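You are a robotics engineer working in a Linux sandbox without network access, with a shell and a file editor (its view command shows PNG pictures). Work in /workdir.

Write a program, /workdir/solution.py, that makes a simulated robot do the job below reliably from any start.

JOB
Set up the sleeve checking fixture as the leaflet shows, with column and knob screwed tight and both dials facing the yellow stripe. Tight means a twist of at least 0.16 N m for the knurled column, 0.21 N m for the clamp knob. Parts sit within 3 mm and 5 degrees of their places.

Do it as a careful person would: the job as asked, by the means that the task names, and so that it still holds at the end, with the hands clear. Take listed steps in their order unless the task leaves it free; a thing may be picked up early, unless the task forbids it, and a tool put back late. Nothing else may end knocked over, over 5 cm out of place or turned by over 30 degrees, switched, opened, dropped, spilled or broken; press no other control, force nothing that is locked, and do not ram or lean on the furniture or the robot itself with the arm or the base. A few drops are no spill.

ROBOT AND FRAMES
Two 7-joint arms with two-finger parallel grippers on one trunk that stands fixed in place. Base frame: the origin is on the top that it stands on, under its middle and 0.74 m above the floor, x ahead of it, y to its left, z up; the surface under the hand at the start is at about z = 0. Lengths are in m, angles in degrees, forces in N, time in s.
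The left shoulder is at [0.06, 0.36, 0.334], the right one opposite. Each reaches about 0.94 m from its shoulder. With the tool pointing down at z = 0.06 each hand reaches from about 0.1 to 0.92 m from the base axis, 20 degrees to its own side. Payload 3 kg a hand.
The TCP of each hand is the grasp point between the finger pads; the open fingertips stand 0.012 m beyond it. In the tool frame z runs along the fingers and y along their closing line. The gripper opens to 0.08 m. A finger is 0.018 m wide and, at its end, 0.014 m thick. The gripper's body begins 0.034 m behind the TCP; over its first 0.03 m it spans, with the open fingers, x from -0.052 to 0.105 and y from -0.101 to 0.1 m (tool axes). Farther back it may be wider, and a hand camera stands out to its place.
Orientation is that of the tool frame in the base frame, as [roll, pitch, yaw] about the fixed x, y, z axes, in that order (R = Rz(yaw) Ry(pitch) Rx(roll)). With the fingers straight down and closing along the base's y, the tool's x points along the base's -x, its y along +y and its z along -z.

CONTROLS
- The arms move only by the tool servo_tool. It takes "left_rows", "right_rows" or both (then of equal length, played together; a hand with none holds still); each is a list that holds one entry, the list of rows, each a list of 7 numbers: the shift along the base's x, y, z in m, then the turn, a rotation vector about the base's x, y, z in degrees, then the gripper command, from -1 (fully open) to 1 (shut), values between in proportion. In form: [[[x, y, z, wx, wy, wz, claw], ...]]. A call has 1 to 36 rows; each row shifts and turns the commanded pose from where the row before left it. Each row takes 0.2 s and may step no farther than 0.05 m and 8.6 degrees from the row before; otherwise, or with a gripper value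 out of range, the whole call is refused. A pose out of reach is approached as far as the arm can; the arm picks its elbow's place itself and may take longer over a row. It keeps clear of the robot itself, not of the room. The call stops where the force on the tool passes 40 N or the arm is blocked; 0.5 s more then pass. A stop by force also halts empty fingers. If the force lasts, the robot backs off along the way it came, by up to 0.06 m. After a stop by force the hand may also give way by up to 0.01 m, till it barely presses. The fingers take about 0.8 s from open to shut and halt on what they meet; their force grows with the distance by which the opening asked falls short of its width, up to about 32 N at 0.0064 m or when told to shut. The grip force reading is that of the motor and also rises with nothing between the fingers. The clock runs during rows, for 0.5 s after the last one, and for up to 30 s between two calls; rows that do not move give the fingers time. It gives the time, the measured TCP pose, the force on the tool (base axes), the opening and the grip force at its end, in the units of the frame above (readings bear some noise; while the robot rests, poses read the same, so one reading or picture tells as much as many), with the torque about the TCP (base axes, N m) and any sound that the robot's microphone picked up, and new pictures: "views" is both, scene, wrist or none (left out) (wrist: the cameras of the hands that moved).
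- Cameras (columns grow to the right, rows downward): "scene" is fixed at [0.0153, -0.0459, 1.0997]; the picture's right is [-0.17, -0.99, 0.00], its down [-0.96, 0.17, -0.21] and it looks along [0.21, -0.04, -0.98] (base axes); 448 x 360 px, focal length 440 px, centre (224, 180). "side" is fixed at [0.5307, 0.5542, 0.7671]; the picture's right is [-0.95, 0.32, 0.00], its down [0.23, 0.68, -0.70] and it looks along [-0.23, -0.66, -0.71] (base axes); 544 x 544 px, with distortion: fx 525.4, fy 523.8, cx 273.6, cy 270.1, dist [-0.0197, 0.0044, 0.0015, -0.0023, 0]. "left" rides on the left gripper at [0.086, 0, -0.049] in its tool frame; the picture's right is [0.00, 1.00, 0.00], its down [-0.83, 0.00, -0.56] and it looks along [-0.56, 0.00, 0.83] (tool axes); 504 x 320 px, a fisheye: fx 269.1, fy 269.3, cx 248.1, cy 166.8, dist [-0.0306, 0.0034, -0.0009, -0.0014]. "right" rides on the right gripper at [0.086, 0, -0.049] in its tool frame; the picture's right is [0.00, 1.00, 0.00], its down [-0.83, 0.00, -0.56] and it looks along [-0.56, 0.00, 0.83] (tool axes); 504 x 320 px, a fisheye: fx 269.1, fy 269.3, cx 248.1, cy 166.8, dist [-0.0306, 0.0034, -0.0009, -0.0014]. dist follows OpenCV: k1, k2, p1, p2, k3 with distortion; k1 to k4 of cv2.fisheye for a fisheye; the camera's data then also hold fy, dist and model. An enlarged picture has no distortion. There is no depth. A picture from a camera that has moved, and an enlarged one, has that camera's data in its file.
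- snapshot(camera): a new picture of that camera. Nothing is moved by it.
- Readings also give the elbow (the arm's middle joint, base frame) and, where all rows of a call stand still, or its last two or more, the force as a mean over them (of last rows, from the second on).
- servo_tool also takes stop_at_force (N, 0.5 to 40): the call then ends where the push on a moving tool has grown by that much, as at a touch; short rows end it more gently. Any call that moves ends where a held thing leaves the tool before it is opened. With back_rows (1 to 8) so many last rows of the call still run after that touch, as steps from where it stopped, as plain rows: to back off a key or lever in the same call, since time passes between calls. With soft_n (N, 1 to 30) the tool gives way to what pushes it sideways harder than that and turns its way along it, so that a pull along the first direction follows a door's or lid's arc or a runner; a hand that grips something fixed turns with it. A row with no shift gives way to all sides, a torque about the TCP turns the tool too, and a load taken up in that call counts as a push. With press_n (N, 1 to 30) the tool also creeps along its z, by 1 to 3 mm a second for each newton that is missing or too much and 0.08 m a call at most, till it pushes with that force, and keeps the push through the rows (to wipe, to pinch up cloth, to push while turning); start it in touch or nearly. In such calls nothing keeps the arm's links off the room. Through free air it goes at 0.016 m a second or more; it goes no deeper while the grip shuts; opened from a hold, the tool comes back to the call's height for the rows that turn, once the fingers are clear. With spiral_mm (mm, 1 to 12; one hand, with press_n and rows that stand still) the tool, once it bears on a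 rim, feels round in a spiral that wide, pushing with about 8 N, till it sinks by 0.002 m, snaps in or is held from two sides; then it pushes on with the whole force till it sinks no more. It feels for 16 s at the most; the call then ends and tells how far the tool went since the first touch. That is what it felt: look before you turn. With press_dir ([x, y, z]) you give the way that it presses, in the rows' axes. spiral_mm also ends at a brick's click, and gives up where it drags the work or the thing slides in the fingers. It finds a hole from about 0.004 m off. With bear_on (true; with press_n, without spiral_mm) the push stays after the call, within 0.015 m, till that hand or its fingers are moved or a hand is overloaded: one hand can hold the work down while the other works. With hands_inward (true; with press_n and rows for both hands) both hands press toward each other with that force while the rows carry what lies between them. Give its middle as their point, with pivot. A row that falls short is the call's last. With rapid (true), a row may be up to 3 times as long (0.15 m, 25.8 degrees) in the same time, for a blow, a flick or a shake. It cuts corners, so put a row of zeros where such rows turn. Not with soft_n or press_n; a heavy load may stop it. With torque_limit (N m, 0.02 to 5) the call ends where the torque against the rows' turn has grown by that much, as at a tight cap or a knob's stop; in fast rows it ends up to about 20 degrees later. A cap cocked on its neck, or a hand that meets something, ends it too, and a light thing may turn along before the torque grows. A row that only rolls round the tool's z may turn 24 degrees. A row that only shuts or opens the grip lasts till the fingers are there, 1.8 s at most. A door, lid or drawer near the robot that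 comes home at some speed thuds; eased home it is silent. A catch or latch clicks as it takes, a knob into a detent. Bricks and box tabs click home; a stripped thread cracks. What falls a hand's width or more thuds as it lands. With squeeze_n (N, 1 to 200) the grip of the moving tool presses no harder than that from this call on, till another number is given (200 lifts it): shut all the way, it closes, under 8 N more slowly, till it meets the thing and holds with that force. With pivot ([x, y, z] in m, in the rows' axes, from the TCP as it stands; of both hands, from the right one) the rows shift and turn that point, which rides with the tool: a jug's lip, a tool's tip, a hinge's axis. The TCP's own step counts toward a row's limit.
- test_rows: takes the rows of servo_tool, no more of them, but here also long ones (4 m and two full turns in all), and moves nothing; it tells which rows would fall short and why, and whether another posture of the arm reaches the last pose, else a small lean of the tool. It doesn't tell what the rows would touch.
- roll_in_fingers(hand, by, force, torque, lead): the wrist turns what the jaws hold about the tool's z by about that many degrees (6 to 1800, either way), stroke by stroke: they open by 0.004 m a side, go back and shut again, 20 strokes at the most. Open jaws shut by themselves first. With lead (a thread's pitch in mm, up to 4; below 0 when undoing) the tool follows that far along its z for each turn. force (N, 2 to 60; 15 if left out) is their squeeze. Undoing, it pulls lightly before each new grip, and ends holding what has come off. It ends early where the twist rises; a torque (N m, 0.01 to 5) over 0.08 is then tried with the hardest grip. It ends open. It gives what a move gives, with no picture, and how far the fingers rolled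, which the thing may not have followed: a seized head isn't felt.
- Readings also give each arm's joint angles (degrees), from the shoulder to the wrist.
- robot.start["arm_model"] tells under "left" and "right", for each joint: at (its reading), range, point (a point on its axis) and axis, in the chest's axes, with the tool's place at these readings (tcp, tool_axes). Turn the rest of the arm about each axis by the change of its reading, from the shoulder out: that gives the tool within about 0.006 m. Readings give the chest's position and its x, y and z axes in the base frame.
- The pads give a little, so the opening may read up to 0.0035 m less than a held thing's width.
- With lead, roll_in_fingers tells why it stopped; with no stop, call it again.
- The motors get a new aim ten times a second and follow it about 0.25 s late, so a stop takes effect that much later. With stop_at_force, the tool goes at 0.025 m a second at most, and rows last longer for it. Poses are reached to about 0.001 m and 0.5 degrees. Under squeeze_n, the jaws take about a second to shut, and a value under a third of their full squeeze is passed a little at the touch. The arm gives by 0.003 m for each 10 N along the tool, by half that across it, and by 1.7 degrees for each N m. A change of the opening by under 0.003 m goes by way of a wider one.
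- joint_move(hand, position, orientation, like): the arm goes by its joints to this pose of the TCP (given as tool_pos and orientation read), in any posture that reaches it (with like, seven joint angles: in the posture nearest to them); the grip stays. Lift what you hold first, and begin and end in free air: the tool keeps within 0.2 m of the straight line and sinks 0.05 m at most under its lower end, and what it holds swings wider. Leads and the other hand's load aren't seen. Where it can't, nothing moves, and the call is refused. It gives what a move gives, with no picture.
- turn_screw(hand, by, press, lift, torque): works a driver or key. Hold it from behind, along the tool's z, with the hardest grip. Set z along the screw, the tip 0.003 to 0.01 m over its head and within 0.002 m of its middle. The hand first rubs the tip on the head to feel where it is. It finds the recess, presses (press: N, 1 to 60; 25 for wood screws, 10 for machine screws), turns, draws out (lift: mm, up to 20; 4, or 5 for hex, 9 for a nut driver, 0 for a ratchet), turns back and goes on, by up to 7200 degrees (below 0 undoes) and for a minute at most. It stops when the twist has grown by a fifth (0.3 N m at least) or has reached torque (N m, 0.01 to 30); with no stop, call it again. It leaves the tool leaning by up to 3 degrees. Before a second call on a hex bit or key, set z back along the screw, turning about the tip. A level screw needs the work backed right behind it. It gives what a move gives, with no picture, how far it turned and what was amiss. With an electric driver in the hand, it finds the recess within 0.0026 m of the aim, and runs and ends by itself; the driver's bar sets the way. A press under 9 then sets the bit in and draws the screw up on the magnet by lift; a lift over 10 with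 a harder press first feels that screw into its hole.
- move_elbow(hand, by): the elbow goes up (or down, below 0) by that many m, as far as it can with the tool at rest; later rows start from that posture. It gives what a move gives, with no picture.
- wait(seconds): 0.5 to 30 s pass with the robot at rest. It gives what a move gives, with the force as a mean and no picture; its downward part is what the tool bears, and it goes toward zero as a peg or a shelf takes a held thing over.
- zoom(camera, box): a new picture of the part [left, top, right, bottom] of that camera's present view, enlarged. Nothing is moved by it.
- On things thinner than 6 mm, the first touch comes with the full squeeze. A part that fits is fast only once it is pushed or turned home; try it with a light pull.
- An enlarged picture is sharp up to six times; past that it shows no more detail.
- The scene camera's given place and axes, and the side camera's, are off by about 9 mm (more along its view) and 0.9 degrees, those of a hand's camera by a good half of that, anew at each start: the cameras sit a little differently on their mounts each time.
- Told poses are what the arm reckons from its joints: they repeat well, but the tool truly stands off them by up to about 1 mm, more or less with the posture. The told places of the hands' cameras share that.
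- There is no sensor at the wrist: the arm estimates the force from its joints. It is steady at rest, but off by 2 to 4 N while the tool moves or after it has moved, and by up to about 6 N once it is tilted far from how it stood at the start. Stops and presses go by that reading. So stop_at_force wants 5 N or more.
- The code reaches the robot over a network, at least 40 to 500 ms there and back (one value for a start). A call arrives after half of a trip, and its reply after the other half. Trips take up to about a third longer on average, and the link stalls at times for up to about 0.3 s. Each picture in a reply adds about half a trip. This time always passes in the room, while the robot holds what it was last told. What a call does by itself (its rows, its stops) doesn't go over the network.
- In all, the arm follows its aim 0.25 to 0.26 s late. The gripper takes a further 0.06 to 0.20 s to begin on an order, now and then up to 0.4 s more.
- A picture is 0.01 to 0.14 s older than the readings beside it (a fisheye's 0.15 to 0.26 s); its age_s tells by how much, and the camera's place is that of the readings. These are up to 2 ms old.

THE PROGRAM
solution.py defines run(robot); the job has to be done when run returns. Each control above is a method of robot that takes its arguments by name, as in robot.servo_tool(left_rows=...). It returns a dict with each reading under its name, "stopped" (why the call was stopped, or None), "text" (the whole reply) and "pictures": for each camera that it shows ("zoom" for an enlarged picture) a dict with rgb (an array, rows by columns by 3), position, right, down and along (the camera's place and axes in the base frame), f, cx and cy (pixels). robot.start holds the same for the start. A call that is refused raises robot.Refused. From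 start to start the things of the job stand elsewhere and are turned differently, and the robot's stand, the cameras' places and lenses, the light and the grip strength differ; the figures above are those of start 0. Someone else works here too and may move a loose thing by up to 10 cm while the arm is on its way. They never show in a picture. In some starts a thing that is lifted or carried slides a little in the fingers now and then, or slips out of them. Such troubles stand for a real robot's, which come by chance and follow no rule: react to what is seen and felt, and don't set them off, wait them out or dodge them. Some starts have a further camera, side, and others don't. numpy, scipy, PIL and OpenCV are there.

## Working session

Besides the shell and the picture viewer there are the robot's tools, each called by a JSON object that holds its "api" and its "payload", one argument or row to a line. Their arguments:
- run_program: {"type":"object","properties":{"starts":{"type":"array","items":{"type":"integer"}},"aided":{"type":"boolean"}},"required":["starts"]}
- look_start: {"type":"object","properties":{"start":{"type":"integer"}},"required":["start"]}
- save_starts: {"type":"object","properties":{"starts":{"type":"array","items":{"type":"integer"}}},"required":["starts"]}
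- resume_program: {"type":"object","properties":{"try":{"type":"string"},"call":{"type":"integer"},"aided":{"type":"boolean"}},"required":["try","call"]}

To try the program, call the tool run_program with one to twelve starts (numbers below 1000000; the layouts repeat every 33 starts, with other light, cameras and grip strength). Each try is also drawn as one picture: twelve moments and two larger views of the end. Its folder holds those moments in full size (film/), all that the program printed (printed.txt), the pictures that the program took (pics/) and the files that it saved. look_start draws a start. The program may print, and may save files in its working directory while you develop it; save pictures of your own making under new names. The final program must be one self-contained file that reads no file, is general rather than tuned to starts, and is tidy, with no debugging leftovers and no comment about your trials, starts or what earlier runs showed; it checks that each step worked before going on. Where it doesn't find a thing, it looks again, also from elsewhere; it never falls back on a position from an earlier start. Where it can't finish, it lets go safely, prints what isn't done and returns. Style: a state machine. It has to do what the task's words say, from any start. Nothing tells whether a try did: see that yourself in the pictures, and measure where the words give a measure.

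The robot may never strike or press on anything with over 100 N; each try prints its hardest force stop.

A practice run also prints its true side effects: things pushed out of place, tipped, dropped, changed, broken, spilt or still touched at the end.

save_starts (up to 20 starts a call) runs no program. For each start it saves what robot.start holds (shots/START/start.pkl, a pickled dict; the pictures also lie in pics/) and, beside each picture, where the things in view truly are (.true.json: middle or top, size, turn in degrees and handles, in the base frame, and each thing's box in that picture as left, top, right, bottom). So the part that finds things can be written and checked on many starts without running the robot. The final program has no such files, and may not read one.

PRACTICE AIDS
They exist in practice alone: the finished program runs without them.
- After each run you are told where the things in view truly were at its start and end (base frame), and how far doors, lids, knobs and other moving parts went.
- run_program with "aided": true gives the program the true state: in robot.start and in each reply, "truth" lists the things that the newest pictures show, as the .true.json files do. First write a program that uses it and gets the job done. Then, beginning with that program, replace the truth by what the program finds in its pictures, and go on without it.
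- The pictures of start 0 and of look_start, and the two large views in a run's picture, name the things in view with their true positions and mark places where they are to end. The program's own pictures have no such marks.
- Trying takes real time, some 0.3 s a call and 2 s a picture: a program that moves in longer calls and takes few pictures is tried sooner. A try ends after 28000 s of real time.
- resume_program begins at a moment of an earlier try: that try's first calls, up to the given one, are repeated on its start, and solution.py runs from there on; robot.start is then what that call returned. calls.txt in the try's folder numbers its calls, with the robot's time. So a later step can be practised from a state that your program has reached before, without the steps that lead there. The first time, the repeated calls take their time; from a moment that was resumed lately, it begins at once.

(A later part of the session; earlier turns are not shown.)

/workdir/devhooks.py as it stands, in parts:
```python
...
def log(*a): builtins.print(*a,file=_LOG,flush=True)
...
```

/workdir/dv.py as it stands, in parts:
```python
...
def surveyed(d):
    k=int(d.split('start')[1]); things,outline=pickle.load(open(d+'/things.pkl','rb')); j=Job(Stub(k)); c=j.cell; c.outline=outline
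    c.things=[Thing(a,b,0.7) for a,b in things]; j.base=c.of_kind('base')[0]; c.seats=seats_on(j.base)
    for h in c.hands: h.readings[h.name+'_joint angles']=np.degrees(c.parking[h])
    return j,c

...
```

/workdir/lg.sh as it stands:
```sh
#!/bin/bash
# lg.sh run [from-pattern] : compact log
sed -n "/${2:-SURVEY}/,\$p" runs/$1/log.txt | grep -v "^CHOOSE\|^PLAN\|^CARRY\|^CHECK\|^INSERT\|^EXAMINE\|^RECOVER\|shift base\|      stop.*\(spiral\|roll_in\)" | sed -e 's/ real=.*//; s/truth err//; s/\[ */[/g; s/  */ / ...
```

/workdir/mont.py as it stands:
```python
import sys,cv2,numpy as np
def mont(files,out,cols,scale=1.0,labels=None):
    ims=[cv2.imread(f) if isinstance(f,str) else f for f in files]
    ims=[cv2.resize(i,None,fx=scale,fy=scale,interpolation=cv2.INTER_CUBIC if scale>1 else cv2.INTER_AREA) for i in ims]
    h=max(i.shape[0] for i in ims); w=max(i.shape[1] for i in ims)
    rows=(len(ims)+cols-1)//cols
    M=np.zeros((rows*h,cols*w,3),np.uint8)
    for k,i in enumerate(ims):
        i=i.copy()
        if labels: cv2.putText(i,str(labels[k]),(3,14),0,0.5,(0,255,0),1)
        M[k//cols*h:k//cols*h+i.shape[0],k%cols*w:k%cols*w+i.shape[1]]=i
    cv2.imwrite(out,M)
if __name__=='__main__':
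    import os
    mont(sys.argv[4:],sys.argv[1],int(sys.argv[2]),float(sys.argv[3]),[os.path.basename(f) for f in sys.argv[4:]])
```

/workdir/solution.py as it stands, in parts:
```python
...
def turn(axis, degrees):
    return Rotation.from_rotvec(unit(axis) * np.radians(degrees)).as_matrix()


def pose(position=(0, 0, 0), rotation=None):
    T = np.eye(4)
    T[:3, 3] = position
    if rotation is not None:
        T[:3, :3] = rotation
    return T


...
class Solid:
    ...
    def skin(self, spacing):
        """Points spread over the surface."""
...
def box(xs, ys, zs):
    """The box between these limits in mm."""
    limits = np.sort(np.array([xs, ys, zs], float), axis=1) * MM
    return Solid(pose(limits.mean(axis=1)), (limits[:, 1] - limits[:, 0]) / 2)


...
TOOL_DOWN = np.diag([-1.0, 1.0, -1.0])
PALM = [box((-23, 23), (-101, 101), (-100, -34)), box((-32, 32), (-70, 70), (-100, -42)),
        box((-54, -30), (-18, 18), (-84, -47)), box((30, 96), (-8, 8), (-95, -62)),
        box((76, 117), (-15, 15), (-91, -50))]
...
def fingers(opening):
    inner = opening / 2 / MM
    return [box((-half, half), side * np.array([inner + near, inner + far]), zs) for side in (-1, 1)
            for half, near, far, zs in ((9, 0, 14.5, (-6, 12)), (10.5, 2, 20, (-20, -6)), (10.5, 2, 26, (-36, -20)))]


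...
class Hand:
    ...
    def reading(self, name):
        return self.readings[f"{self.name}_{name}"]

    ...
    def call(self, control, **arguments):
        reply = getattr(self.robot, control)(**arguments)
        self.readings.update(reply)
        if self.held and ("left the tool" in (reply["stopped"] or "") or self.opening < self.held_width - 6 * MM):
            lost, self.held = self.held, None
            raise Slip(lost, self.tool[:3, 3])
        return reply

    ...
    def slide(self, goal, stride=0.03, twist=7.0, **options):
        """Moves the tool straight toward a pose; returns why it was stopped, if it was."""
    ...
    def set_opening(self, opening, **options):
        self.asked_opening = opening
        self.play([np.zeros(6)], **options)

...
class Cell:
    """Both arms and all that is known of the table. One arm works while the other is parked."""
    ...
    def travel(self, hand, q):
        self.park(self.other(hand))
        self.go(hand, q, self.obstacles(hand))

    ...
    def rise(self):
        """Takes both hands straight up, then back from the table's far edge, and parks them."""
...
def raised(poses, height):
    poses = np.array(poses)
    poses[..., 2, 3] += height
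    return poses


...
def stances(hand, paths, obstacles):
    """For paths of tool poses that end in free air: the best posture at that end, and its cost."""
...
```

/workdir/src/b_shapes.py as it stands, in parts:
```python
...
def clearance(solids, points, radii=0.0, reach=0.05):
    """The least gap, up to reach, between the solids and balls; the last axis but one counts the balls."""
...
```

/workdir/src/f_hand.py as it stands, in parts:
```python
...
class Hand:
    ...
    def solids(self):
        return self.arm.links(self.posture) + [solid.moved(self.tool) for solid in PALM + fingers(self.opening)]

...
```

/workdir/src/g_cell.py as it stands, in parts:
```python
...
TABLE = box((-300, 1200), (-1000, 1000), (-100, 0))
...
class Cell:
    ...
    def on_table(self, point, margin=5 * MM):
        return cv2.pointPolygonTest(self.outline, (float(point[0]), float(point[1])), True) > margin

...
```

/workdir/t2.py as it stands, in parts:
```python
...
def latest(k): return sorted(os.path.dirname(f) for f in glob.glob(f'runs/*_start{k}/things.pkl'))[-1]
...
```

{"api": "run_program", "payload": {
  "starts": [0,4,6,12],
  "aided": true
}}

```text
start 0: the program ran to its end; ended at 647 s after 381 calls; force stops 0; side effects: none; picture: runs/027_start0/film.png
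truly, at the start (base frame, m): rest button middle [0.171, -0.06, 0.012], turned -28.0 degrees; rest button middle [0.483, 0.202, 0.012], turned 168.0 degrees; rest button middle [0.565, 0.208, 0.012], turned -107.0 degrees; centring spigot middle [0.187, -0.004, 0.017], turned -80.0 degrees; guide pillar middle [0.308, 0.283, 0.05], turned -97.0 degrees; master sleeve middle [0.067, -0.219, 0.015], turned 56.0 degrees; gauge bridge middle [0.227, -0.458, 0.017], turned -139.0 degrees; thick washer middle [0.453, -0.473, 0.012], turned -103.0 degrees; stem bush middle [0.461, 0.078, 0.01], turned -121.0 degrees; dial gauge middle [0.196, -0.144, 0.009], turned 12.0 degrees; stem bush middle [0.231, -0.071, 0.01], turned -106.0 degrees; dial gauge middle [0.405, -0.554, 0.009], turned -85.0 degrees; knurled column middle [0.24, -0.213, 0.045], turned -146.0 degrees; clamp knob middle [0.565, -0.294, 0.01], turned -63.0 degrees; fixture leaflet middle [0.611, -0.036, 0.133], turned -90.0 degrees; gauge parts board middle [0.345, -0.375, 0.024], turned -90.0 degrees
truly, at the end (base frame, m): rest button middle [0.312, -0.08, 0.021], turned 62.0 degrees; rest button middle [0.354, -0.056, 0.021], turned -27.0 degrees; rest button middle [0.44, 0.099, 0.007], turned 120.0 degrees; centring spigot middle [0.187, -0.004, 0.017], turned -80.0 degrees; guide pillar middle [0.308, 0.283, 0.05], turned -97.0 degrees; master sleeve middle [0.067, -0.219, 0.015], turned 56.0 degrees; gauge bridge middle [0.227, -0.458, 0.017], turned -139.0 degrees; thick washer middle [0.453, -0.473, 0.012], turned -103.0 degrees; stem bush middle [0.479, 0.262, 0.01], turned 164.0 degrees; dial gauge middle [0.196, -0.144, 0.009], turned 12.0 degrees; stem bush middle [0.231, -0.071,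 0.01], turned -106.0 degrees; dial gauge middle [0.405, -0.554, 0.009], turned -85.0 degrees; knurled column middle [0.24, -0.213, 0.045], turned -146.0 degrees; clamp knob middle [0.565, -0.294, 0.01], turned -63.0 degrees
Not done: button, spigot, column, pillar, sleeve, bridge, washer, knob, bush, bush, dial, dial (the button has shifted too far in the fingers).

start 4: the program ran to its end; ended at 2658 s after 888 calls; force stops 1, the hardest at 40 N; side effects: none; picture: runs/027_start4/film.png
truly, at the start (base frame, m): rest button middle [0.476, 0.204, 0.012], turned 136.0 degrees; rest button middle [0.45, 0.052, 0.012], turned -84.0 degrees; rest button middle [0.119, 0.254, 0.012], turned 59.0 degrees; centring spigot middle [0.477, -0.123, 0.017], turned -147.0 degrees; guide pillar middle [0.325, 0.183, 0.05], turned -98.0 degrees; master sleeve middle [0.543, -0.44, 0.015], turned -95.0 degrees; gauge bridge middle [0.185, -0.207, 0.01], turned -61.0 degrees; thick washer middle [0.315, -0.257, 0.01], turned 54.0 degrees; stem bush middle [0.492, 0.253, 0.01], turned -86.0 degrees; dial gauge middle [0.375, -0.405, 0.017], turned -161.0 degrees; stem bush middle [0.215, -0.019, 0.01], turned 169.0 degrees; dial gauge middle [0.272, -0.494, 0.017], turned 7.0 degrees; knurled column middle [0.173, -0.583, 0.045], turned 65.0 degrees; clamp knob middle [0.422, -0.311, 0.018], turned -71.0 degrees; fixture leaflet middle [0.614, -0.13, 0.133], turned -90.0 degrees; gauge parts board middle [0.327, -0.414, 0.024], turned -91.0 degrees
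truly, at the end (base frame, m): rest button middle [0.354, -0.106, 0.021], turned 91.0 degrees; rest button middle [0.312, -0.13, 0.021], turned 50.0 degrees; rest button middle [0.354, -0.154, 0.021], turned 164.0 degrees; centring spigot middle [0.34, -0.13, 0.026], turned -12.0 degrees; guide pillar middle [0.34, -0.206, 0.053], turned -49.0 degrees; master sleeve middle [0.34, -0.13, 0.048], turned -169.0 degrees; gauge bridge middle [0.34, -0.13, 0.086], turned 90.0 degrees; thick washer middle [0.34, -0.053, 0.096], turned 68.0 degrees; stem bush middle [0.34, -0.156, 0.091], turned 19.0 degrees; dial gauge middle [0.384, -0.412, 0.017], turned -166.0 degrees; stem bush middle [0.34, -0.103, 0.091], turned 80.0 degrees; dial gauge middle [0.274, -0.492, 0.017], turned 7.0 degrees; knurled column middle [0.34, -0.054, 0.067], turned -10.0 degrees; clamp knob middle [0.34, -0.054, 0.11], turned 18.0 degrees; gauge parts board middle [0.33, -0.412, 0.024], turned -92.0 degrees
Not done: dial, dial (the right arm finds no way: it found no way there; nothing moved).

start 6: the program ran to its end; ended at 2554 s after 1076 calls; force stops 0; side effects: none; picture: runs/027_start6/film.png
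truly, at the start (base frame, m): rest button middle [0.204, 0.296, 0.012], turned -120.0 degrees; rest button middle [0.233, 0.385, 0.012], turned 101.0 degrees; rest button middle [0.254, 0.034, 0.012], turned -80.0 degrees; centring spigot middle [0.315, 0.5, 0.019], turned -180.0 degrees; guide pillar middle [0.397, 0.418, 0.05], turned -90.0 degrees; master sleeve middle [0.382, -0.117, 0.02], turned 43.0 degrees; gauge bridge middle [0.422, -0.358, 0.014], turned -35.0 degrees; thick washer middle [0.3, -0.186, 0.012], turned 60.0 degrees; stem bush middle [0.459, 0.111, 0.01], turned 112.0 degrees; dial gauge middle [0.455, -0.084, 0.009], turned -50.0 degrees; stem bush middle [0.427, 0.217, 0.01], turned 66.0 degrees; dial gauge middle [0.396, -0.246, 0.017], turned -40.0 degrees; knurled column middle [0.198, -0.037, 0.045], turned 95.0 degrees; clamp knob middle [0.099, -0.215, 0.01], turned 107.0 degrees; pin block middle [0.392, 0.368, 0.01], turned -90.0 degrees; fixture leaflet middle [0.614, 0.07, 0.133], turned -90.0 degrees
truly, at the end (base frame, m): rest button middle [0.354, 0.094, 0.021], turned -15.0 degrees; rest button middle [0.354, 0.046, 0.021], turned -100.0 degrees; rest button middle [0.312, 0.07, 0.021], turned 159.0 degrees; centring spigot middle [0.34, 0.07, 0.026], turned -23.0 degrees; guide pillar middle [0.34, -0.006, 0.053], turned 15.0 degrees; master sleeve middle [0.34, 0.07, 0.048], turned -74.0 degrees; gauge bridge middle [0.34, 0.07, 0.086], turned 90.0 degrees; thick washer middle [0.34, 0.146, 0.096], turned -31.0 degrees; stem bush middle [0.34, 0.043, 0.091], turned -13.0 degrees; dial gauge middle [0.34, 0.097, 0.11], turned -90.0 degrees; stem bush middle [0.34, 0.096, 0.091], turned 173.0 degrees; dial gauge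 middle [0.34, 0.043, 0.11], turned -90.0 degrees; knurled column middle [0.34, 0.146, 0.067], turned 170.0 degrees; clamp knob middle [0.34, 0.146, 0.11], turned -44.0 degrees
The fixture is set up.

start 12: the program ran to its end; ended at 624 s after 364 calls; force stops 0; side effects: none; picture: runs/027_start12/film.png
truly, at the start (base frame, m): rest button middle [0.469, 0.064, 0.012], turned 95.0 degrees; rest button middle [0.211, 0.245, 0.012], turned -78.0 degrees; rest button middle [0.429, -0.112, 0.012], turned -157.0 degrees; centring spigot middle [0.548, 0.241, 0.017], turned 67.0 degrees; guide pillar middle [0.345, 0.25, 0.05], turned -90.0 degrees; master sleeve middle [0.452, -0.211, 0.015], turned 156.0 degrees; gauge bridge middle [0.19, -0.183, 0.006], turned -132.0 degrees; thick washer middle [0.473, -0.442, 0.009], turned -53.0 degrees; stem bush middle [0.224, 0.14, 0.01], turned -88.0 degrees; dial gauge middle [0.412, -0.465, 0.024], turned -97.0 degrees; stem bush middle [0.241, -0.05, 0.01], turned -32.0 degrees; dial gauge middle [0.276, -0.542, 0.009], turned -21.0 degrees; knurled column middle [0.19, 0.036, 0.045], turned 1.0 degrees; clamp knob middle [0.329, -0.369, 0.018], turned 135.0 degrees; fixture leaflet middle [0.602, -0.133, 0.133], turned -90.0 degrees; pin block middle [0.34, 0.2, 0.01], turned -90.0 degrees
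truly, at the end (base frame, m): rest button middle [0.312, -0.08, 0.021], turned -130.0 degrees; rest button middle [0.354, -0.055, 0.021], turned 28.0 degrees; rest button middle [0.434, -0.13, 0.007], turned -160.0 degrees; centring spigot middle [0.548, 0.241, 0.017], turned 67.0 degrees; guide pillar middle [0.345, 0.25, 0.05], turned -90.0 degrees; master sleeve middle [0.452, -0.211, 0.015], turned 156.0 degrees; gauge bridge middle [0.19, -0.183, 0.006], turned -132.0 degrees; thick washer middle [0.473, -0.442, 0.009], turned -53.0 degrees; stem bush middle [0.224, 0.14, 0.01], turned -88.0 degrees; dial gauge middle [0.412, -0.465, 0.024], turned -97.0 degrees; stem bush middle [0.241, -0.05, 0.01], turned -32.0 degrees; dial gauge middle [0.276, -0.542, 0.009], turned -21.0 degrees; knurled column middle [0.19, 0.036, 0.045], turned 1.0 degrees; clamp knob middle [0.329, -0.369, 0.018], turned 135.0 degrees
Not done: button, spigot, column, pillar, sleeve, bridge, washer, knob, bush, bush, dial, dial (there is no way to grip the button).
```

```bash
cd /workdir; ./lg.sh 027_start0 "^CHOOSE" 200 | tail -42; echo ======; ./lg.sh 027_start12 "^CHOOSE" 200 | sed -n 18,50p
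```

```text
 shift button [0.3 0.1 0.3] 0.79 65
 closed 12.7 [-1.2 0.7 0.4]
 hold button [0.2 -0.2 -0.3] [-0.1 -0.2 0. ] 0.69 66 12.7
 hold button [-0.1 -0. 0.1] [-0.1 -0. 0. ] 0.65 67 12.7
 down 1.3 drop 1.5 False [0.4 0.3] [1.2 0.6 0.3]
 seated button [0. 0.1 0.3] 0.0 0.57 [1.] [68] | [-0.2 0.8 1.3] tilt 0 yaw 62.0
 examine button 0.81 [0.483 0.202 0.012] -> [0.483 0.2021 0.0126] tilt 0 [69, 70] [69, 70] False | [0. 0.1 0.6] tilt 0 yaw 168.0
TAKE button t=449
 plan left tilt 0 cost 1.0 open 8.0 to_seat True pad [0. 0. 26.8] leave [0.3538 -0.0554 0.0358]
 shift button [-0.3 0.3 0.3] 0.79 71
 closed 12.7 [0.7 -0.9 0.1]
 hold button [0.2 -0.1 -1.1] [-0.1 -0.2 0. ] 0.7 72 12.7
 hold button [0.2 -0.1 -0.2] [-0. -0.1 0. ] 0.72 73 12.7
 down 1.2 drop 1.5 False [-0.1 -0.4] [-0.3 0.3 0.6]
 seated button [-0.1 -0.2 0.7] 0.2 0.55 [1.] [74] | [-0.1 0.4 1.2] tilt 0 yaw -27.0
 examine button 0.81 [0.565 0.208 0.012] -> [0.5648 0.2085 0.0125] tilt 0 [75, 76] [75, 76] False | [-0.2 0.5 0.5] tilt 0 yaw -107.0
TAKE button t=500
 plan left tilt -30 cost 10.2 open 8.0 to_seat True pad [13.2 0. 25. ] leave [0.3544 -0.1048 0.0388]
 shift button [-0.3 -0.1 0.5] 0.74 77
 closed 13.0 [-0.4 -1. -0.8]
 exc left joint_move the button slipped out of the fingers
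 !! CARRY the button slipped out of the fingers
SEARCH button t=527
 candidate button 0.58 [0.478 0.085 0.003] | [0.4 0.6 -3.7] tilt 86 yaw 96.0
 examine button 0.75 [0.478 0.085 0.003] -> [0.4783 0.0845 0.0074] tilt 86 [82, 83] [82, 83] False | [0.3 0.5 0.4] tilt 86 yaw 96.0
 examine button 0.74 [0.478 0.084 0.007] -> [0.4785 0.0844 0.0073] tilt 86 [84, 85] [84, 85] False | [0.5 0.4 0.3] tilt 86 yaw 96.0
 examine bush 0.81 [0.461 0.078 0.01 ] -> [0.4603 0.0774 0.0102] tilt 1 [86, 87] [86, 87] False | [0.3 0.4 0.2] tilt 0 yaw -121.0
TAKE bush t=566
 plan left tilt 0 cost 0.0 open 8.0 to_seat False pad [0. 0. 18.5] leave [0.48 0.26 0.0185]
 shift bush [0.3 0.3 0.4] 0.76 88
 closed 18.9 [0.4 -0.7 0.8]
 hold bush [-1.9 -0.1 0.1] [0. -0.8 -0. ] 0.64 89 18.9
SET_DOWN bush t=587
 examine button 0.77 [0.478 0.084 0.007] -> [0.4793 0.0847 0.0073] tilt 90 [90, 91] [90, 91] False | [0.3 0.7 0.3] tilt 90 yaw 90.0
TAKE button t=607
 plan left tilt -90 cost 12.0 open 8.0 to_seat False pad [14.5 0. 6.5] leave [0.4422 0.1012 0.0135]
 shift button [0.1 -0.2 0.3] 0.78 92
 closed 13.0 [-0.4 -0.3 -0.2]
 hold button [-0.3 -0.2 -1.1] [-0. 0. 0.] 0.75 93 13.0
 !! CARRY the button has shifted too far in the fingers
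GIVE_UP button t=628
END 429
======
TAKE button t=480
 plan right tilt -10 cost 8.5 open 8.0 to_seat True pad [3.7 0. 27.7] leave [0.3548 -0.0547 0.0369]
 shift button [0.5 0.7 0.5] 0.8 75
 closed 12.5 [-1.1 -0.6 2.3]
 hold button [-0.1 0.4 -1.2] [0.1 -0.6 -0. ] 0.62 76 12.5
 hold button [0.1 -0. 0.1] [0. -0.1 -0. ] 0.5 77 12.5
 down 0.8 drop 1.5 False [0.1 -0.4] [0.4 -4.1 3.8]
 seated button [0.1 -0.1 0.1] 0.4 0.53 [1.] [78] | [0.1 -0.8 0.8] tilt 0 yaw 28.0
SEARCH button t=532
 candidate button 0.57 [0.249 -0.048 0.029] | [-62.7 32.3 7.5] tilt 0 yaw -130.0
 examine button 0.46 [0.249 -0.048 0.029] -> [0.2436 -0.0508 0.0077] tilt 3 [80, 81, 82, 83] [80, 82] True | [-68.4 29.2 -13.3] tilt 0 yaw -130.0
 candidate button 0.57 [0.434 -0.13 0.007] | [0.5 0.1 -0.1] tilt 80 yaw -160.0
 examine button 0.77 [0.434 -0.13 0.007] -> [0.4344 -0.1296 0.0075] tilt 80 [84, 85] [84, 85] False | [0.4 0.4 0.5] tilt 80 yaw -160.0
 examine button 0.76 [0.434 -0.13 0.008] -> [0.4344 -0.1296 0.0076] tilt 80 [86, 87] [86, 87] False | [0.4 0.4 0.6] tilt 80 yaw -160.0
 !! PLAN there is no way to grip the button
 examine button 0.77 [0.434 -0.13 0.008] -> [0.4344 -0.1297 0.0073] tilt 80 [88, 89] [88, 89] False | [0.4 0.3 0.3] tilt 80 yaw -160.0
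 !! PLAN there is no way to grip the button
 examine button 0.84 [0.434 -0.13 0.007] -> [0.4344 -0.1296 0.0071] tilt 80 [90, 91] [90, 91] False | [0.4 0.4 0.1] tilt 80 yaw -160.0
 !! PLAN there is no way to grip the button
 examine button 0.82 [0.434 -0.13 0.007] -> [0.4348 -0.1298 0.0076] tilt 80 [92, 93] [92, 93] False | [0.8 0.2 0.6] tilt 80 yaw -160.0
 !! PLAN there is no way to grip the button
 examine button 0.81 [0.435 -0.13 0.008] -> [0.4345 -0.13 0.0074] tilt 80 [94, 95] [94, 95] False | [0.5 -0. 0.4] tilt 80 yaw -160.0
 !! PLAN there is no way to grip the button
GIVE_UP button t=616
END 407
```

```bash
cd /workdir; ./lg.sh 027_start4 "SURVEY" 180 | sed -n '/TAKE bush/,$p' | tail -75 | cut -c1-175; grep -n "slip\|!!" runs/027_start6/log.txt | cut -c1-150
```

```text
 !! CARRY the right arm finds no way: it found no way there; nothing moved
 exc right joint_move it found no way there; nothing moved
 !! CARRY the right arm finds no way: it found no way there; nothing moved
 exc right joint_move it found no way there; nothing moved
 !! CARRY the right arm finds no way: it found no way there; nothing moved
 exc right joint_move it found no way there; nothing moved
 !! CARRY the right arm finds no way: it found no way there; nothing moved
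 exc right joint_move it found no way there; nothing moved
 !! CARRY the right arm finds no way: it found no way there; nothing moved
 exc right joint_move it found no way there; nothing moved
 !! CARRY the right arm finds no way: it found no way there; nothing moved
 exc right joint_move it found no way there; nothing moved
 !! CARRY the right arm finds no way: it found no way there; nothing moved
 exc right joint_move it found no way there; nothing moved
 !! CARRY the right arm finds no way: it found no way there; nothing moved
 exc right joint_move it found no way there; nothing moved
 !! CARRY the right arm finds no way: it found no way there; nothing moved
 exc right joint_move it found no way there; nothing moved
 !! CARRY the right arm finds no way: it found no way there; nothing moved
 exc right joint_move it found no way there; nothing moved
 !! CARRY the right arm finds no way: it found no way there; nothing moved
 exc right joint_move it found no way there; nothing moved
 !! CARRY the right arm finds no way: it found no way there; nothing moved
 exc right joint_move it found no way there; nothing moved
 !! CARRY the right arm finds no way: it found no way there; nothing moved
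 exc right joint_move it found no way there; nothing moved
 !! CARRY the right arm finds no way: it found no way there; nothing moved
 exc right joint_move it found no way there; nothing moved
 !! CARRY the right arm finds no way: it found no way there; nothing moved
 exc right joint_move it found no way there; nothing moved
 !! CARRY the right arm finds no way: it found no way there; nothing moved
 exc right joint_move it found no way there; nothing moved
 !! CARRY the right arm finds no way: it found no way there; nothing moved
 exc right joint_move it found no way there; nothing moved
 !! CARRY the right arm finds no way: it found no way there; nothing moved
 exc right joint_move it found no way there; nothing moved
 !! CARRY the right arm finds no way: it found no way there; nothing moved
 exc right joint_move it found no way there; nothing moved
 !! CARRY the right arm finds no way: it found no way there; nothing moved
 exc right joint_move it found no way there; nothing moved
 !! CARRY the right arm finds no way: it found no way there; nothing moved
 exc right joint_move it found no way there; nothing moved
 !! CARRY the right arm finds no way: it found no way there; nothing moved
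 exc right joint_move it found no way there; nothing moved
 !! CARRY the right arm finds no way: it found no way there; nothing moved
 exc right joint_move it found no way there; nothing moved
 !! CARRY the right arm finds no way: it found no way there; nothing moved
 exc right joint_move it found no way there; nothing moved
 !! CARRY the right arm finds no way: it found no way there; nothing moved
 exc right joint_move it found no way there; nothing moved
 !! CARRY the right arm finds no way: it found no way there; nothing moved
 exc right joint_move it found no way there; nothing moved
 !! CARRY the right arm finds no way: it found no way there; nothing moved
 exc right joint_move it found no way there; nothing moved
 !! CARRY the right arm finds no way: it found no way there; nothing moved
 exc right joint_move it found no way there; nothing moved
 !! CARRY the right arm finds no way: it found no way there; nothing moved
 exc right joint_move it found no way there; nothing moved
 !! CARRY the right arm finds no way: it found no way there; nothing moved
 exc right joint_move it found no way there; nothing moved
 !! CARRY the right arm finds no way: it found no way there; nothing moved
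 exc right joint_move it found no way there; nothing moved
 !! CARRY the right arm finds no way: it found no way there; nothing moved
 exc right joint_move it found no way there; nothing moved
 !! CARRY the right arm finds no way: it found no way there; nothing moved
 exc right joint_move it found no way there; nothing moved
 !! CARRY the right arm finds no way: it found no way there; nothing moved
 exc right joint_move it found no way there; nothing moved
 !! CARRY the right arm finds no way: it found no way there; nothing moved
 exc right joint_move it found no way there; nothing moved
 !! CARRY the right arm finds no way: it found no way there; nothing moved
 exc right joint_move it found no way there; nothing moved
 !! CARRY the right arm finds no way: it found no way there; nothing moved
GIVE_UP dial t=2629
END 1587
```

View /workdir/runs/027_start6/film.png

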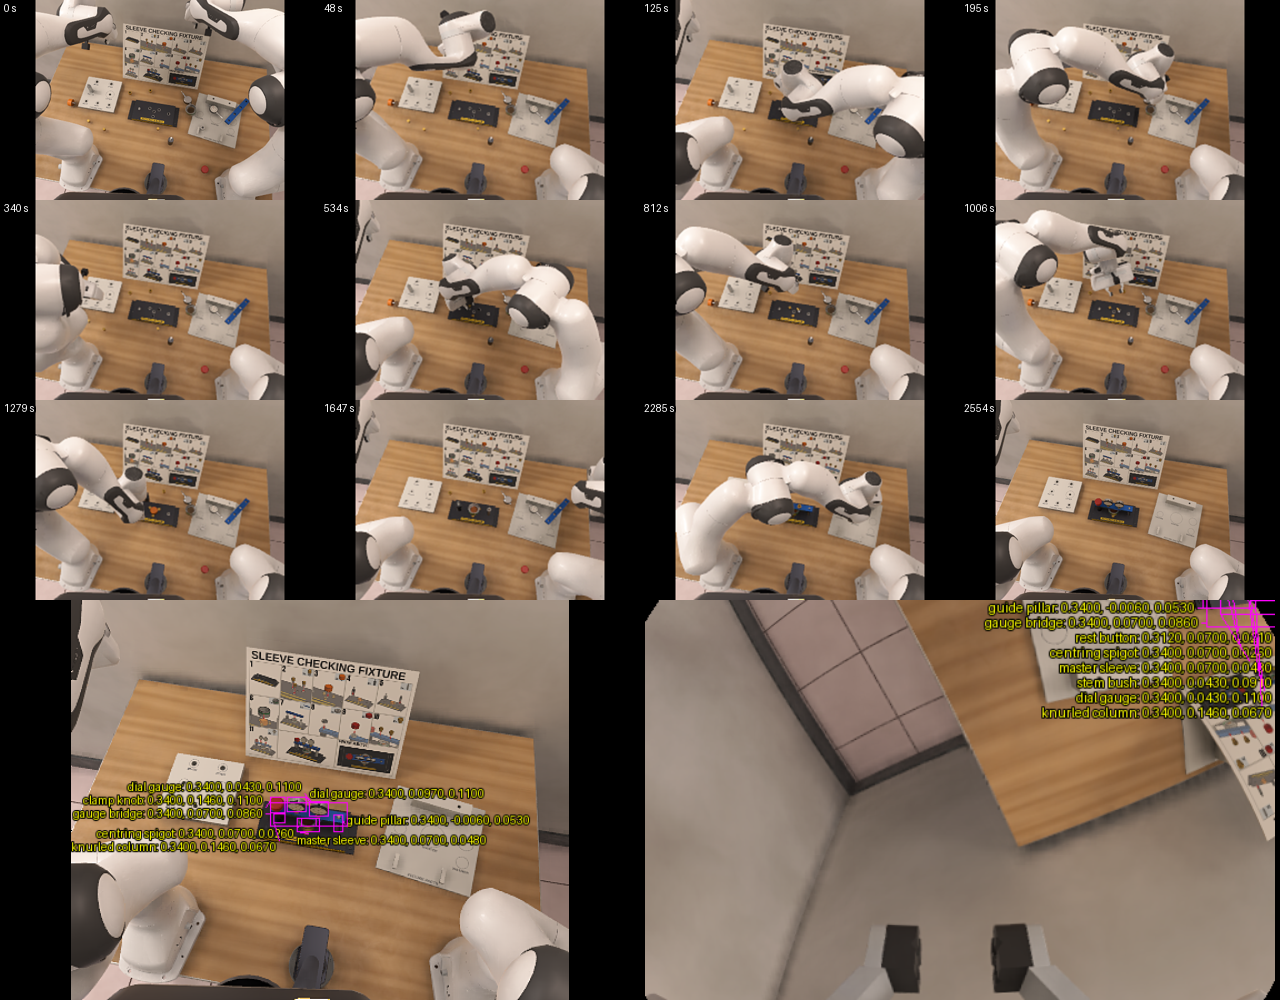

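```bash
cd /workdir; ./lg.sh 027_start4 "SURVEY" 200 | sed -n '/TAKE bush/,$p' | awk '!(s[$0]++)' | grep -n -A32 "examine dial" | sed -n 1,44p | cut -c1-190; grep -n -B6 -m1 "EXC it found no way" runs/027_start4/trace.txt | cut -c1-330
```

```text
21: examine dial 0.61 [0.375 -0.405 0.017] -> [0.3748 -0.4057 0.016 ] tilt 89 [170, 171] [170, 171] False | [-0.2 -0.7 -1. ] tilt 90 yaw -161.0
22-TAKE dial t=2505
23- plan right tilt 71 cost 21.0 open 8.0 to_seat True pad [-51.7 -39.4 25.4] leave [0.3471 -0.0987 0.1333]
24- !! TAKE the right arm does not reach there
25: examine dial 0.63 [0.375 -0.406 0.017] -> [0.3748 -0.4054 0.0171] tilt 90 [172, 173] [172, 173] False | [-0.2 -0.4 0.1] tilt 90 yaw -161.0
26-TAKE dial t=2524
27- plan right tilt -71 cost 23.2 open 8.0 to_seat True pad [51.7 39.4 25.4] leave [0.3471 -0.0987 0.1333]
28- shift dial [0.8 1.6 -0.4] 0.43 174
29- closed 42.8 [-0.5 -1.6 2.4]
30- exc right joint_move it found no way there; nothing moved
31- !! CARRY the right arm finds no way: it found no way there; nothing moved
32-GIVE_UP dial t=2629
33-END 1587
624-2546.2 right wait {'seconds': 0.5} -> [0.351, -0.3769, 0.0662] [-179.9, -18.9, -32.9] F [-0.5, -0.8, 2.5] [0.17, 0.07, 0.31] gap 0.0598 q [-104.5, -21.4, 126.3, 158.2, 143.4, 2.0, 94.9] 
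625-2548.2 right servo_tool {'sum': [3.2, -0.1, -8.6, -0.1, -0.0, 0.2], 'n': 1, 'claw': -0.5} -> [0.3539, -0.3773, 0.0571] [-179.9, -18.9, -32.9] F [-1.5, -1.2, 1.9] [0.25, 0.03, 0.33] gap 0.0598 q [-106.6, -23.8, 128.8, 157.5, 143.4, 3.7, 96.0] 
626-2550.7 right servo_tool {'stop_at_force': 10, 'sum': [10.1, -6.0, -33.5, -0.1, -0.0, 0.2], 'n': 2, 'claw': -0.5} -> [0.3641, -0.3828, 0.0239] [-179.9, -18.9, -32.9] F [0.4, 0.0, 1.9] [0.16, 0.16, 0.22] gap 0.0598 q [-112.8, -32.4, 135.1, 154.4, 144.4, 9.9, 97.5] 
627-2552.8 right servo_tool {'squeeze_n': 200, 'sum': [0.0, 0.0, 0.0, 0.0, 0.0, 0.0], 'n': 1, 'claw': 1.0} -> [0.3639, -0.3829, 0.0238] [179.7, -19.1, -32.4] F [-0.5, -1.6, 2.4] [0.31, -0.02, 0.21] gap 0.0428 q [-112.2, -32.8, 134.9, 154.4, 144.6, 9.8, 97.2] 
628-2554.5 right servo_tool {'sum': [0.0, 0.0, 20.0, 0.0, 0.0, 0.0], 'n': 4, 'claw': 1.0} -> [0.3642, -0.383, 0.0438] [179.7, -19.1, -32.4] F [0.1, -0.2, 1.4] [0.12, 0.11, 0.17] gap 0.0428 q [-110.7, -27.8, 132.1, 155.6, 142.6, 6.2, 96.7] 
629-2557.4 right servo_tool {'sum': [0.0, 0.0, 127.3, 0.0, 0.0, 0.0], 'n': 7, 'claw': 1.0} -> [0.3642, -0.3829, 0.1712] [179.9, -19.1, -32.5] F [-0.7, -0.5, 0.7] [0.25, -0.1, 0.18] gap 0.0428 q [-39.9, -9.2, 48.1, 152.6, 163.2, -19.9, 56.3] 
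630:right joint_move {'position': [0.554, -0.129, 0.233], 'orientation': [125.0, -24.0, 131.0]} EXC it found no way there; nothing moved
```

```bash
cd /workdir; ./lg.sh 027_start6 "SURVEY" 200 | sed -n '/examine dial 0.*[0-9][0-9][0-9], /,$p' | cut -c1-160 | tail -48
```

```text
TAKE dial t=2267
 plan left tilt 90 cost 25.5 open 8.0 to_seat True pad [-46.4 39.4 9. ] leave [0.3313 0.0476 0.1323]
 shift dial [-0.2 0.4 -0.1] 0.6 202
 closed 43.2 [-0.9 -0.2 1.5]
 hold dial [5.5 0.1 9.8] [-0.1 21.9 0.1] 0.39 203 42.9
 hold dial [-5.8 -0.5 -2.9] [0.1 -11.3 -0.5] 0.39 204 42.9
 hold dial [-0.3 0.3 -7. ] [-0.1 -10.3 0.6] 0.59 205 42.9
 shift bush [0. 0. 0.] 0.0 205
 down 2.0 drop 3.0 False [0.4 0.8] [-2.1 -1.8 0.9]
 seated dial [-0.1 -0.2 -0.3] 0.6 0.15 [0.84] [206] | [-0.3 0.7 1.8] tilt 0 yaw -81.0
 seated dial [0.1 -0.1 -0.6] 0.8 0.26 [1.66] [206, 207] | [-0.3 0.7 1.8] tilt 0 yaw -81.0
 seated dial [0.2 -0.2 -0.4] 0.9 0.24 [2.49] [206, 207, 208] | [-0.3 0.7 1.8] tilt 0 yaw -81.0
 examine dial 0.7 [0.34 0.044 0.112] -> [0.3406 0.0428 0.1089] tilt 0 [209, 210, 211] [210, 211] False | [0.6 -0.2 -1.1] tilt 0 yaw -81.0
FACE_DIALS dial t=2354
 seated dial [0.3 -0.1 -0.3] 0.8 0.53 [1.68] [212, 213] | [-0.7 -1.1 -0.2] tilt 0 yaw -135.0
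 facing 45.5
 turn left 45 1.4
 shift dial [0.5 0.4 -0.4] 0.69 214
 closed 18.0 [-0.3 -0.1 -0.1]
FACE_DIALS dial t=2389
 seated dial [0. 0. -0.7] 0.8 0.19 [1.65] [215, 216] | [-0.7 -1.1 -0.2] tilt 0 yaw -90.0
 seated dial [-0.1 -0. -0.6] 0.5 0.25 [2.47] [215, 216, 217] | [-0.7 -1.1 -0.2] tilt 0 yaw -90.0
 examine dial 0.72 [0.339 0.096 0.11 ] -> [0.3407 0.0961 0.1086] tilt 0 [218, 219, 220] [218, 220] False | [0.7 -0.9 -1.4] tilt 0 yaw -90.0
FACE_DIALS dial t=2423
 seated dial [0.4 0.1 -0.2] 0.3 0.33 [1.66] [221, 222] | [-0.7 -1.1 -0.2] tilt 0 yaw -90.0
 facing 2.1
 seated dial [0. -0.2 -0.5] 0.9 0.2 [1.65] [223, 224] | [-0.7 -0.1 -0.2] tilt 0 yaw -81.0
 seated dial [0.1 -0.2 -0.8] 0.5 0.25 [2.49] [223, 224, 225] | [-0.7 -0.1 -0.2] tilt 0 yaw -81.0
 examine dial 0.7 [0.339 0.043 0.11 ] -> [0.3392 0.0431 0.1081] tilt 0 [226, 227] [226, 227] False | [-0.8 0.1 -1.9] tilt 0 yaw -81.0
FACE_DIALS dial t=2468
 seated dial [0.4 0.4 -0.7] 0.8 0.51 [1.67] [228, 229] | [-0.7 -1.1 -0.2] tilt 0 yaw -90.0
 facing 0.3
 seated dial [0.3 -0. -0.8] 0.4 0.56 [1.67] [230, 231] | [-0.7 -0.1 -0.2] tilt 0 yaw -81.0
 facing 8.3
 turn right -8 0.1
 shift dial [-0.1 -0.3 -0.2] 0.67 232
 closed 18.0 [-0.9 1.2 -1.2]
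FACE_DIALS dial t=2509
 seated dial [0.1 0.3 -1.1] 0.4 0.41 [1.53] [233, 234] | [-0.7 -1.1 -0.2] tilt 0 yaw -90.0
 facing 0.1
 seated dial [-0.2 -0.1 -0.9] 0.7 0.25 [1.66] [235, 236] | [-0.7 -0.1 -0.2] tilt 0 yaw -90.0
 seated dial [-0.2 -0.3 -0.7] 0.9 0.32 [2.43] [235, 236, 237] | [-0.7 -0.1 -0.2] tilt 0 yaw -90.0
 facing 0.3
REVIEW dial t=2530
 seated sleeve [0.1 -0.2 -0.4] 0.4 0.51 [0.76] [238] | [-0.7 -0.6 0. ] tilt 0 yaw -74.0
 seated bridge [0. -0.2 -0.3] 0.7 0.61 [0.65] [239] | [-0.7 -0.6 0. ] tilt 0 yaw 90.0
 seated knob [0.1 0. 0.7] 0.2 0.53 [1.] [240] | [-0.8 -0.6 -0.5] tilt 0 yaw -44.0
END 1675
```

```bash
cd /workdir; grep "^REVIEW\|^TAKE spigot" runs/027_start6/log.txt; cat tmp/exp1.py; cat > tmp/spot.py <<'E'
from dv import *
from t2 import latest
for k in (0,4,6,12):
    j,c=surveyed(latest(k))
    spots=np.array([(x,y,0.004) for x in np.arange(0.2,0.56,0.02) for y in np.arange(-0.6,0.61,0.02)])
    spots=spots[[c.on_table(s,0.1) for s in spots]]
    room=clearance([s for s in c.solids() if s is not TABLE],spots[:,None],0,0.3)
    print(k,spots[room.argmax()].round(2),room.max().round(3))
E
PYTHONPATH=. python3 tmp/spot.py
```

```text
TAKE spigot t=1065 real=696 cpu=180
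REVIEW dial t=2530 real=1660 cpu=271

def run(robot):
    import pickle
    c=Cell(robot); c.rise(); out=[]
    foot=np.array([0.06,-0.36,0.0])
    hand=c.hands[0]
    for az in (30,):
        for tilt,twist,z in ((50,180,.02),(53,180,.02),(56,180,.022),(59,180,.025),(65,180,.033),(56,200,.022),(56,160,.022),(56,215,.022),(-15,0,.016),(-22,0,.018),(-26,0,.024),(-22,20,.018),(80,180,.06)):
            out_dir=heading(az)
            R=turn(Z,az+twist+180)@turn(Y,tilt)@TOOL_DOWN
            start=pose(foot+0.17*out_dir+z*Z,R)
            q,cost=stances(hand,[raised(start,0.0)[None],raised(start,0.2)[None]],[])
            if not np.isfinite(cost[0]): log(hand.name,az,tilt,twist,'unreachable'); continue
            try: c.travel(hand,q[0])
            except Setback as e: log('no way'); continue
            d=start[:3,3]-hand.tool[:3,3]
            for claw in (0.0,):
                rows=[[*map(float,d),0,0,0,claw]]+[[*map(float,-0.0025*out_dir),0,0,0,claw]]*35
                r=robot.test_rows(**{hand.name+'_rows':[rows]})
                out.append((hand.name,az,tilt,twist,start,r['text']))
    pickle.dump(out,open('out.pkl','wb'))
    # touch the table
    spot=np.array([0.42,0.56,0.0]); touches=[]
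    hand.set_opening(0.02)
    for tilt,roll in ((0,0),(20,0),(45,0),(52,0),(56,0),(60,0),(70,0),(80,0),(-20,0),(-26,0),(-32,0),(-45,0),(0,15),(0,25),(0,35),(30,25),(50,15),(50,-15)):
        best=None
        for yaw in (0,-30,30,-60,60,90,-90,180):
            T=pose(spot+0.09*Z,turn(Z,yaw)@turn(Y,tilt)@TOOL_DOWN@turn(X,roll))
            q,cost=stances(hand,[raised(T,-0.05)[None],raised(T,0.15)[None]],[])
            if np.isfinite(cost[0]) and (best is None or cost[0]<best[0]): best=cost[0],q[0],T
        if best is None: log('touch',tilt,roll,'unreachable'); continue
        try: c.travel(hand,best[1])
        except Setback as e: log('no way'); continue
        T=best[2]; pts=np.vstack([s.skin(0.01) for s in PALM+fingers(0.02)]); low=-(pts@T[2,:3]).min()
        T[2,3]=low+0.006; hand.slide(T,stop_at_force=8)
        st=hand.slide(raised(T,-0.02),stride=0.001,stop_at_force=6)
        hand.call('wait',seconds=0.5)
        H=hand.tool; log('touch',tilt,roll,'model',round(-(pts@H[2,:3]).min()*1e3,1),'z',round(H[2,3]*1e3,1),hand.reading('wrist_force'),(st or '')[:40],H[:2,3].round(3),H[:3,2].round(2))
        hand.slide(raised(H,0.18))Traceback (most recent call last):
  File "/workdir/tmp/spot.py", line 1, in <module>
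    from dv import *
  File "/workdir/dv.py", line 3, in <module>
    exec(''.join(open(f).read() for f in sorted(glob.glob('/workdir/src/*.py'))))
    ~~~~^^^^^^^^^^^^^^^^^^^^^^^^^^^^^^^^^^^^^^^^^^^^^^^^^^^^^^^^^^^^^^^^^^^^^^^^^
  File "<string>", line 8, in <module>
ModuleNotFoundError: No module named 'cv2'
```

```bash
cd /workdir; PYTHONPATH=.:$PYTHONPATH python3 tmp/spot.py
```

```text
0 [0.54 0.4  0.  ] 0.163
4 [0.38 0.36 0.  ] 0.138
6 [0.54 0.56 0.  ] 0.111
12 [0.54 0.4  0.  ] 0.141
```

```bash
cd /workdir; cat > tmp/exp1.py <<'E'

def run(robot):
    c=Cell(robot); c.rise(); hand=c.hands[0]
    c.bounds=lambda:[box((720,1200),(-1000,1000),(0,1200)),box((500,1200),(-260,190),(0,300))]
    spot=np.array([0.49,0.43,0.0])
    hand.set_opening(0.02)
    for tilt,roll in ((0,0),(20,0),(45,0),(52,0),(58,0),(65,0),(72,0),(80,0),(88,0),(-24,0),(-30,0),(-36,0),(-45,0),(-60,0),(0,15),(0,24),(0,32),(0,45),(30,30),(50,20),(50,-20),(-25,20)):
        best=None
        for yaw in (0,-30,30,-60,60,90,-90,180,150,-150,120,-120):
            T=pose(spot+0.09*Z,turn(Z,yaw)@turn(Y,tilt)@TOOL_DOWN@turn(X,roll))
            q,cost=stances(hand,[raised(T,-0.05)[None],raised(T,0.15)[None]],[])
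            if np.isfinite(cost[0]) and (best is None or cost[0]<best[0]): best=cost[0],q[0],T
        if best is None: log('touch',tilt,roll,'unreachable'); continue
        try: c.travel(hand,best[1])
        except Setback as e: log('no way',e); continue
        T=best[2]; pts=np.vstack([s.skin(0.01) for s in PALM+fingers(0.02)]); low=-(pts@T[2,:3]).min()
        T[2,3]=low+0.006; hand.slide(T,stop_at_force=8)
        st=hand.slide(raised(T,-0.03),stride=0.001,stop_at_force=6)
        hand.call('wait',seconds=0.5)
        H=hand.tool; log('touch',tilt,roll,'model',round(-(pts@H[2,:3]).min()*1e3,1),'z',round(H[2,3]*1e3,1),hand.reading('wrist_force'),(st or '')[:20],H[:2,3].round(3),H[2,:3].round(3))
        hand.slide(raised(H,0.18))
E
cat src/*.py devhooks.py tmp/exp1.py > solution.py
```

```text
(no output)
```

{"api": "run_program", "payload": {
  "starts": [0],
  "aided": true
}}

```text
start 0: the program ran to its end; ended at 373 s after 118 calls; force stops 1, the hardest at 40 N; side effects: none; picture: runs/028_start0/film.png
truly, at the start (base frame, m): rest button middle [0.171, -0.06, 0.012], turned -28.0 degrees; rest button middle [0.483, 0.202, 0.012], turned 168.0 degrees; rest button middle [0.565, 0.208, 0.012], turned -107.0 degrees; centring spigot middle [0.187, -0.004, 0.017], turned -80.0 degrees; guide pillar middle [0.308, 0.283, 0.05], turned -97.0 degrees; master sleeve middle [0.067, -0.219, 0.015], turned 56.0 degrees; gauge bridge middle [0.227, -0.458, 0.017], turned -139.0 degrees; thick washer middle [0.453, -0.473, 0.012], turned -103.0 degrees; stem bush middle [0.461, 0.078, 0.01], turned -121.0 degrees; dial gauge middle [0.196, -0.144, 0.009], turned 12.0 degrees; stem bush middle [0.231, -0.071, 0.01], turned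 -106.0 degrees; dial gauge middle [0.405, -0.554, 0.009], turned -85.0 degrees; knurled column middle [0.24, -0.213, 0.045], turned -146.0 degrees; clamp knob middle [0.565, -0.294, 0.01], turned -63.0 degrees; fixture leaflet middle [0.611, -0.036, 0.133], turned -90.0 degrees; gauge parts board middle [0.345, -0.375, 0.024], turned -90.0 degrees
truly, at the end (base frame, m): rest button middle [0.171, -0.06, 0.012], turned -28.0 degrees; rest button middle [0.483, 0.202, 0.012], turned 168.0 degrees; rest button middle [0.565, 0.208, 0.012], turned -107.0 degrees; centring spigot middle [0.187, -0.004, 0.017], turned -80.0 degrees; guide pillar middle [0.308, 0.283, 0.05], turned -97.0 degrees; master sleeve middle [0.067, -0.219, 0.015], turned 56.0 degrees; gauge bridge middle [0.227, -0.458, 0.017], turned -139.0 degrees; thick washer middle [0.453, -0.473, 0.012], turned -103.0 degrees; stem bush middle [0.461, 0.078, 0.01], turned -121.0 degrees; dial gauge middle [0.196, -0.144, 0.009], turned 12.0 degrees; stem bush middle [0.231, -0.071, 0.01], turned -106.0 degrees; dial gauge middle [0.405, -0.554, 0.009], turned -85.0 degrees; knurled column middle [0.24, -0.213, 0.045], turned -146.0 degrees; clamp knob middle [0.565, -0.294, 0.01], turned -63.0 degrees; pin block middle [0.297, 0.234, 0.01], turned -97.0 degrees
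```

```bash
cd /workdir; grep -v "stop " runs/028_start0/log.txt | cut -c1-150
```

```text
touch 0 0 model 12.2 z 12.4 [0.6, -1.3, 0.5] stopped in row 9 (le [0.489 0.429] [-0.003  0.007 -1.   ]
touch 20 0 model 14.5 z 14.8 [-0.1, -0.5, 1.4] stopped in row 8 (le [0.491 0.43 ] [ 0.345 -0.005 -0.938]
touch 45 0 model 14.8 z 15.2 [-0.2, -1.1, -2.0] stopped in row 9 (le [0.49 0.43] [ 0.707  0.    -0.707]
touch 52 0 model 14.5 z 14.6 [0.4, -0.4, -2.3] stopped in row 9 (le [0.49 0.43] [ 0.787  0.    -0.617]
touch 58 0 model 21.0 z 20.5 [1.2, -1.7, -1.4] stopped in row 10 (l [0.49  0.431] [ 0.848 -0.006 -0.53 ]
no way the left arm did not arrive: stopped (left hand): the arm was blocked (hand on something outside); the commanded pose is now the measured one
no way the left arm did not arrive: stopped (left hand): the arm was blocked (hand on something outside); the commanded pose is now the measured one
no way the left arm did not arrive: stopped (left hand): the force on the tool passed its limit at 40 N (the readings are from after the stop); the co
no way no free way for the left arm
touch -24 0 model 14.6 z 14.8 [1.1, -0.8, -0.4] stopped in row 9 (le [0.49 0.43] [-0.407 -0.    -0.914]
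touch -30 0 model 15.4 z 15.2 [0.5, -0.8, -0.2] stopped in row 9 (le [0.49 0.43] [-0.502 -0.002 -0.865]
touch -36 0 model 28.1 z 16.1 [-0.9, -0.9, -0.4] stopped in row 21 (l [0.49 0.43] [-0.586  0.    -0.81 ]
touch -45 0 model 46.6 z 32.0 [1.0, -1.6, 0.0] stopped in row 24 (l [0.49 0.43] [-0.702 -0.    -0.712]
touch -60 0 model 75.8 z 59.3 [0.1, -1.1, -1.8] stopped in row 26 (l [0.49  0.431] [-0.863 -0.001 -0.505]
touch 0 15 model 17.9 z 18.2 [-0.1, -0.8, -0.1] stopped in row 9 (le [0.491 0.43 ] [ 0.002 -0.257 -0.966]
touch 0 24 model 20.9 z 21.3 [0.4, -1.2, -0.5] stopped in row 9 (le [0.49 0.43] [-0.002 -0.407 -0.914]
touch 0 32 model 25.2 z 23.6 [0.9, -0.6, 1.2] stopped in row 10 (l [0.491 0.43 ] [ 0.    -0.534 -0.845]
touch 0 45 model 47.1 z 41.3 [0.1, -0.9, -1.1] stopped in row 15 (l [0.49 0.43] [-0.002 -0.705 -0.71 ]
touch 30 30 model 29.9 z 24.3 [-0.1, -1.5, 0.0] stopped in row 15 (l [0.49 0.43] [ 0.5   -0.434 -0.749]
touch 50 20 model 19.5 z 19.7 [0.6, -1.7, -0.3] stopped in row 10 (l [0.49 0.43] [ 0.766 -0.22  -0.604]
touch 50 -20 model 19.5 z 19.6 [0.2, 0.2, -1.3] stopped in row 9 (le [0.49  0.431] [ 0.767  0.22  -0.602]
touch -25 20 model 21.5 z 21.9 [0.1, -0.3, -0.1] stopped in row 10 (l [0.49 0.43] [-0.423 -0.306 -0.853]
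```

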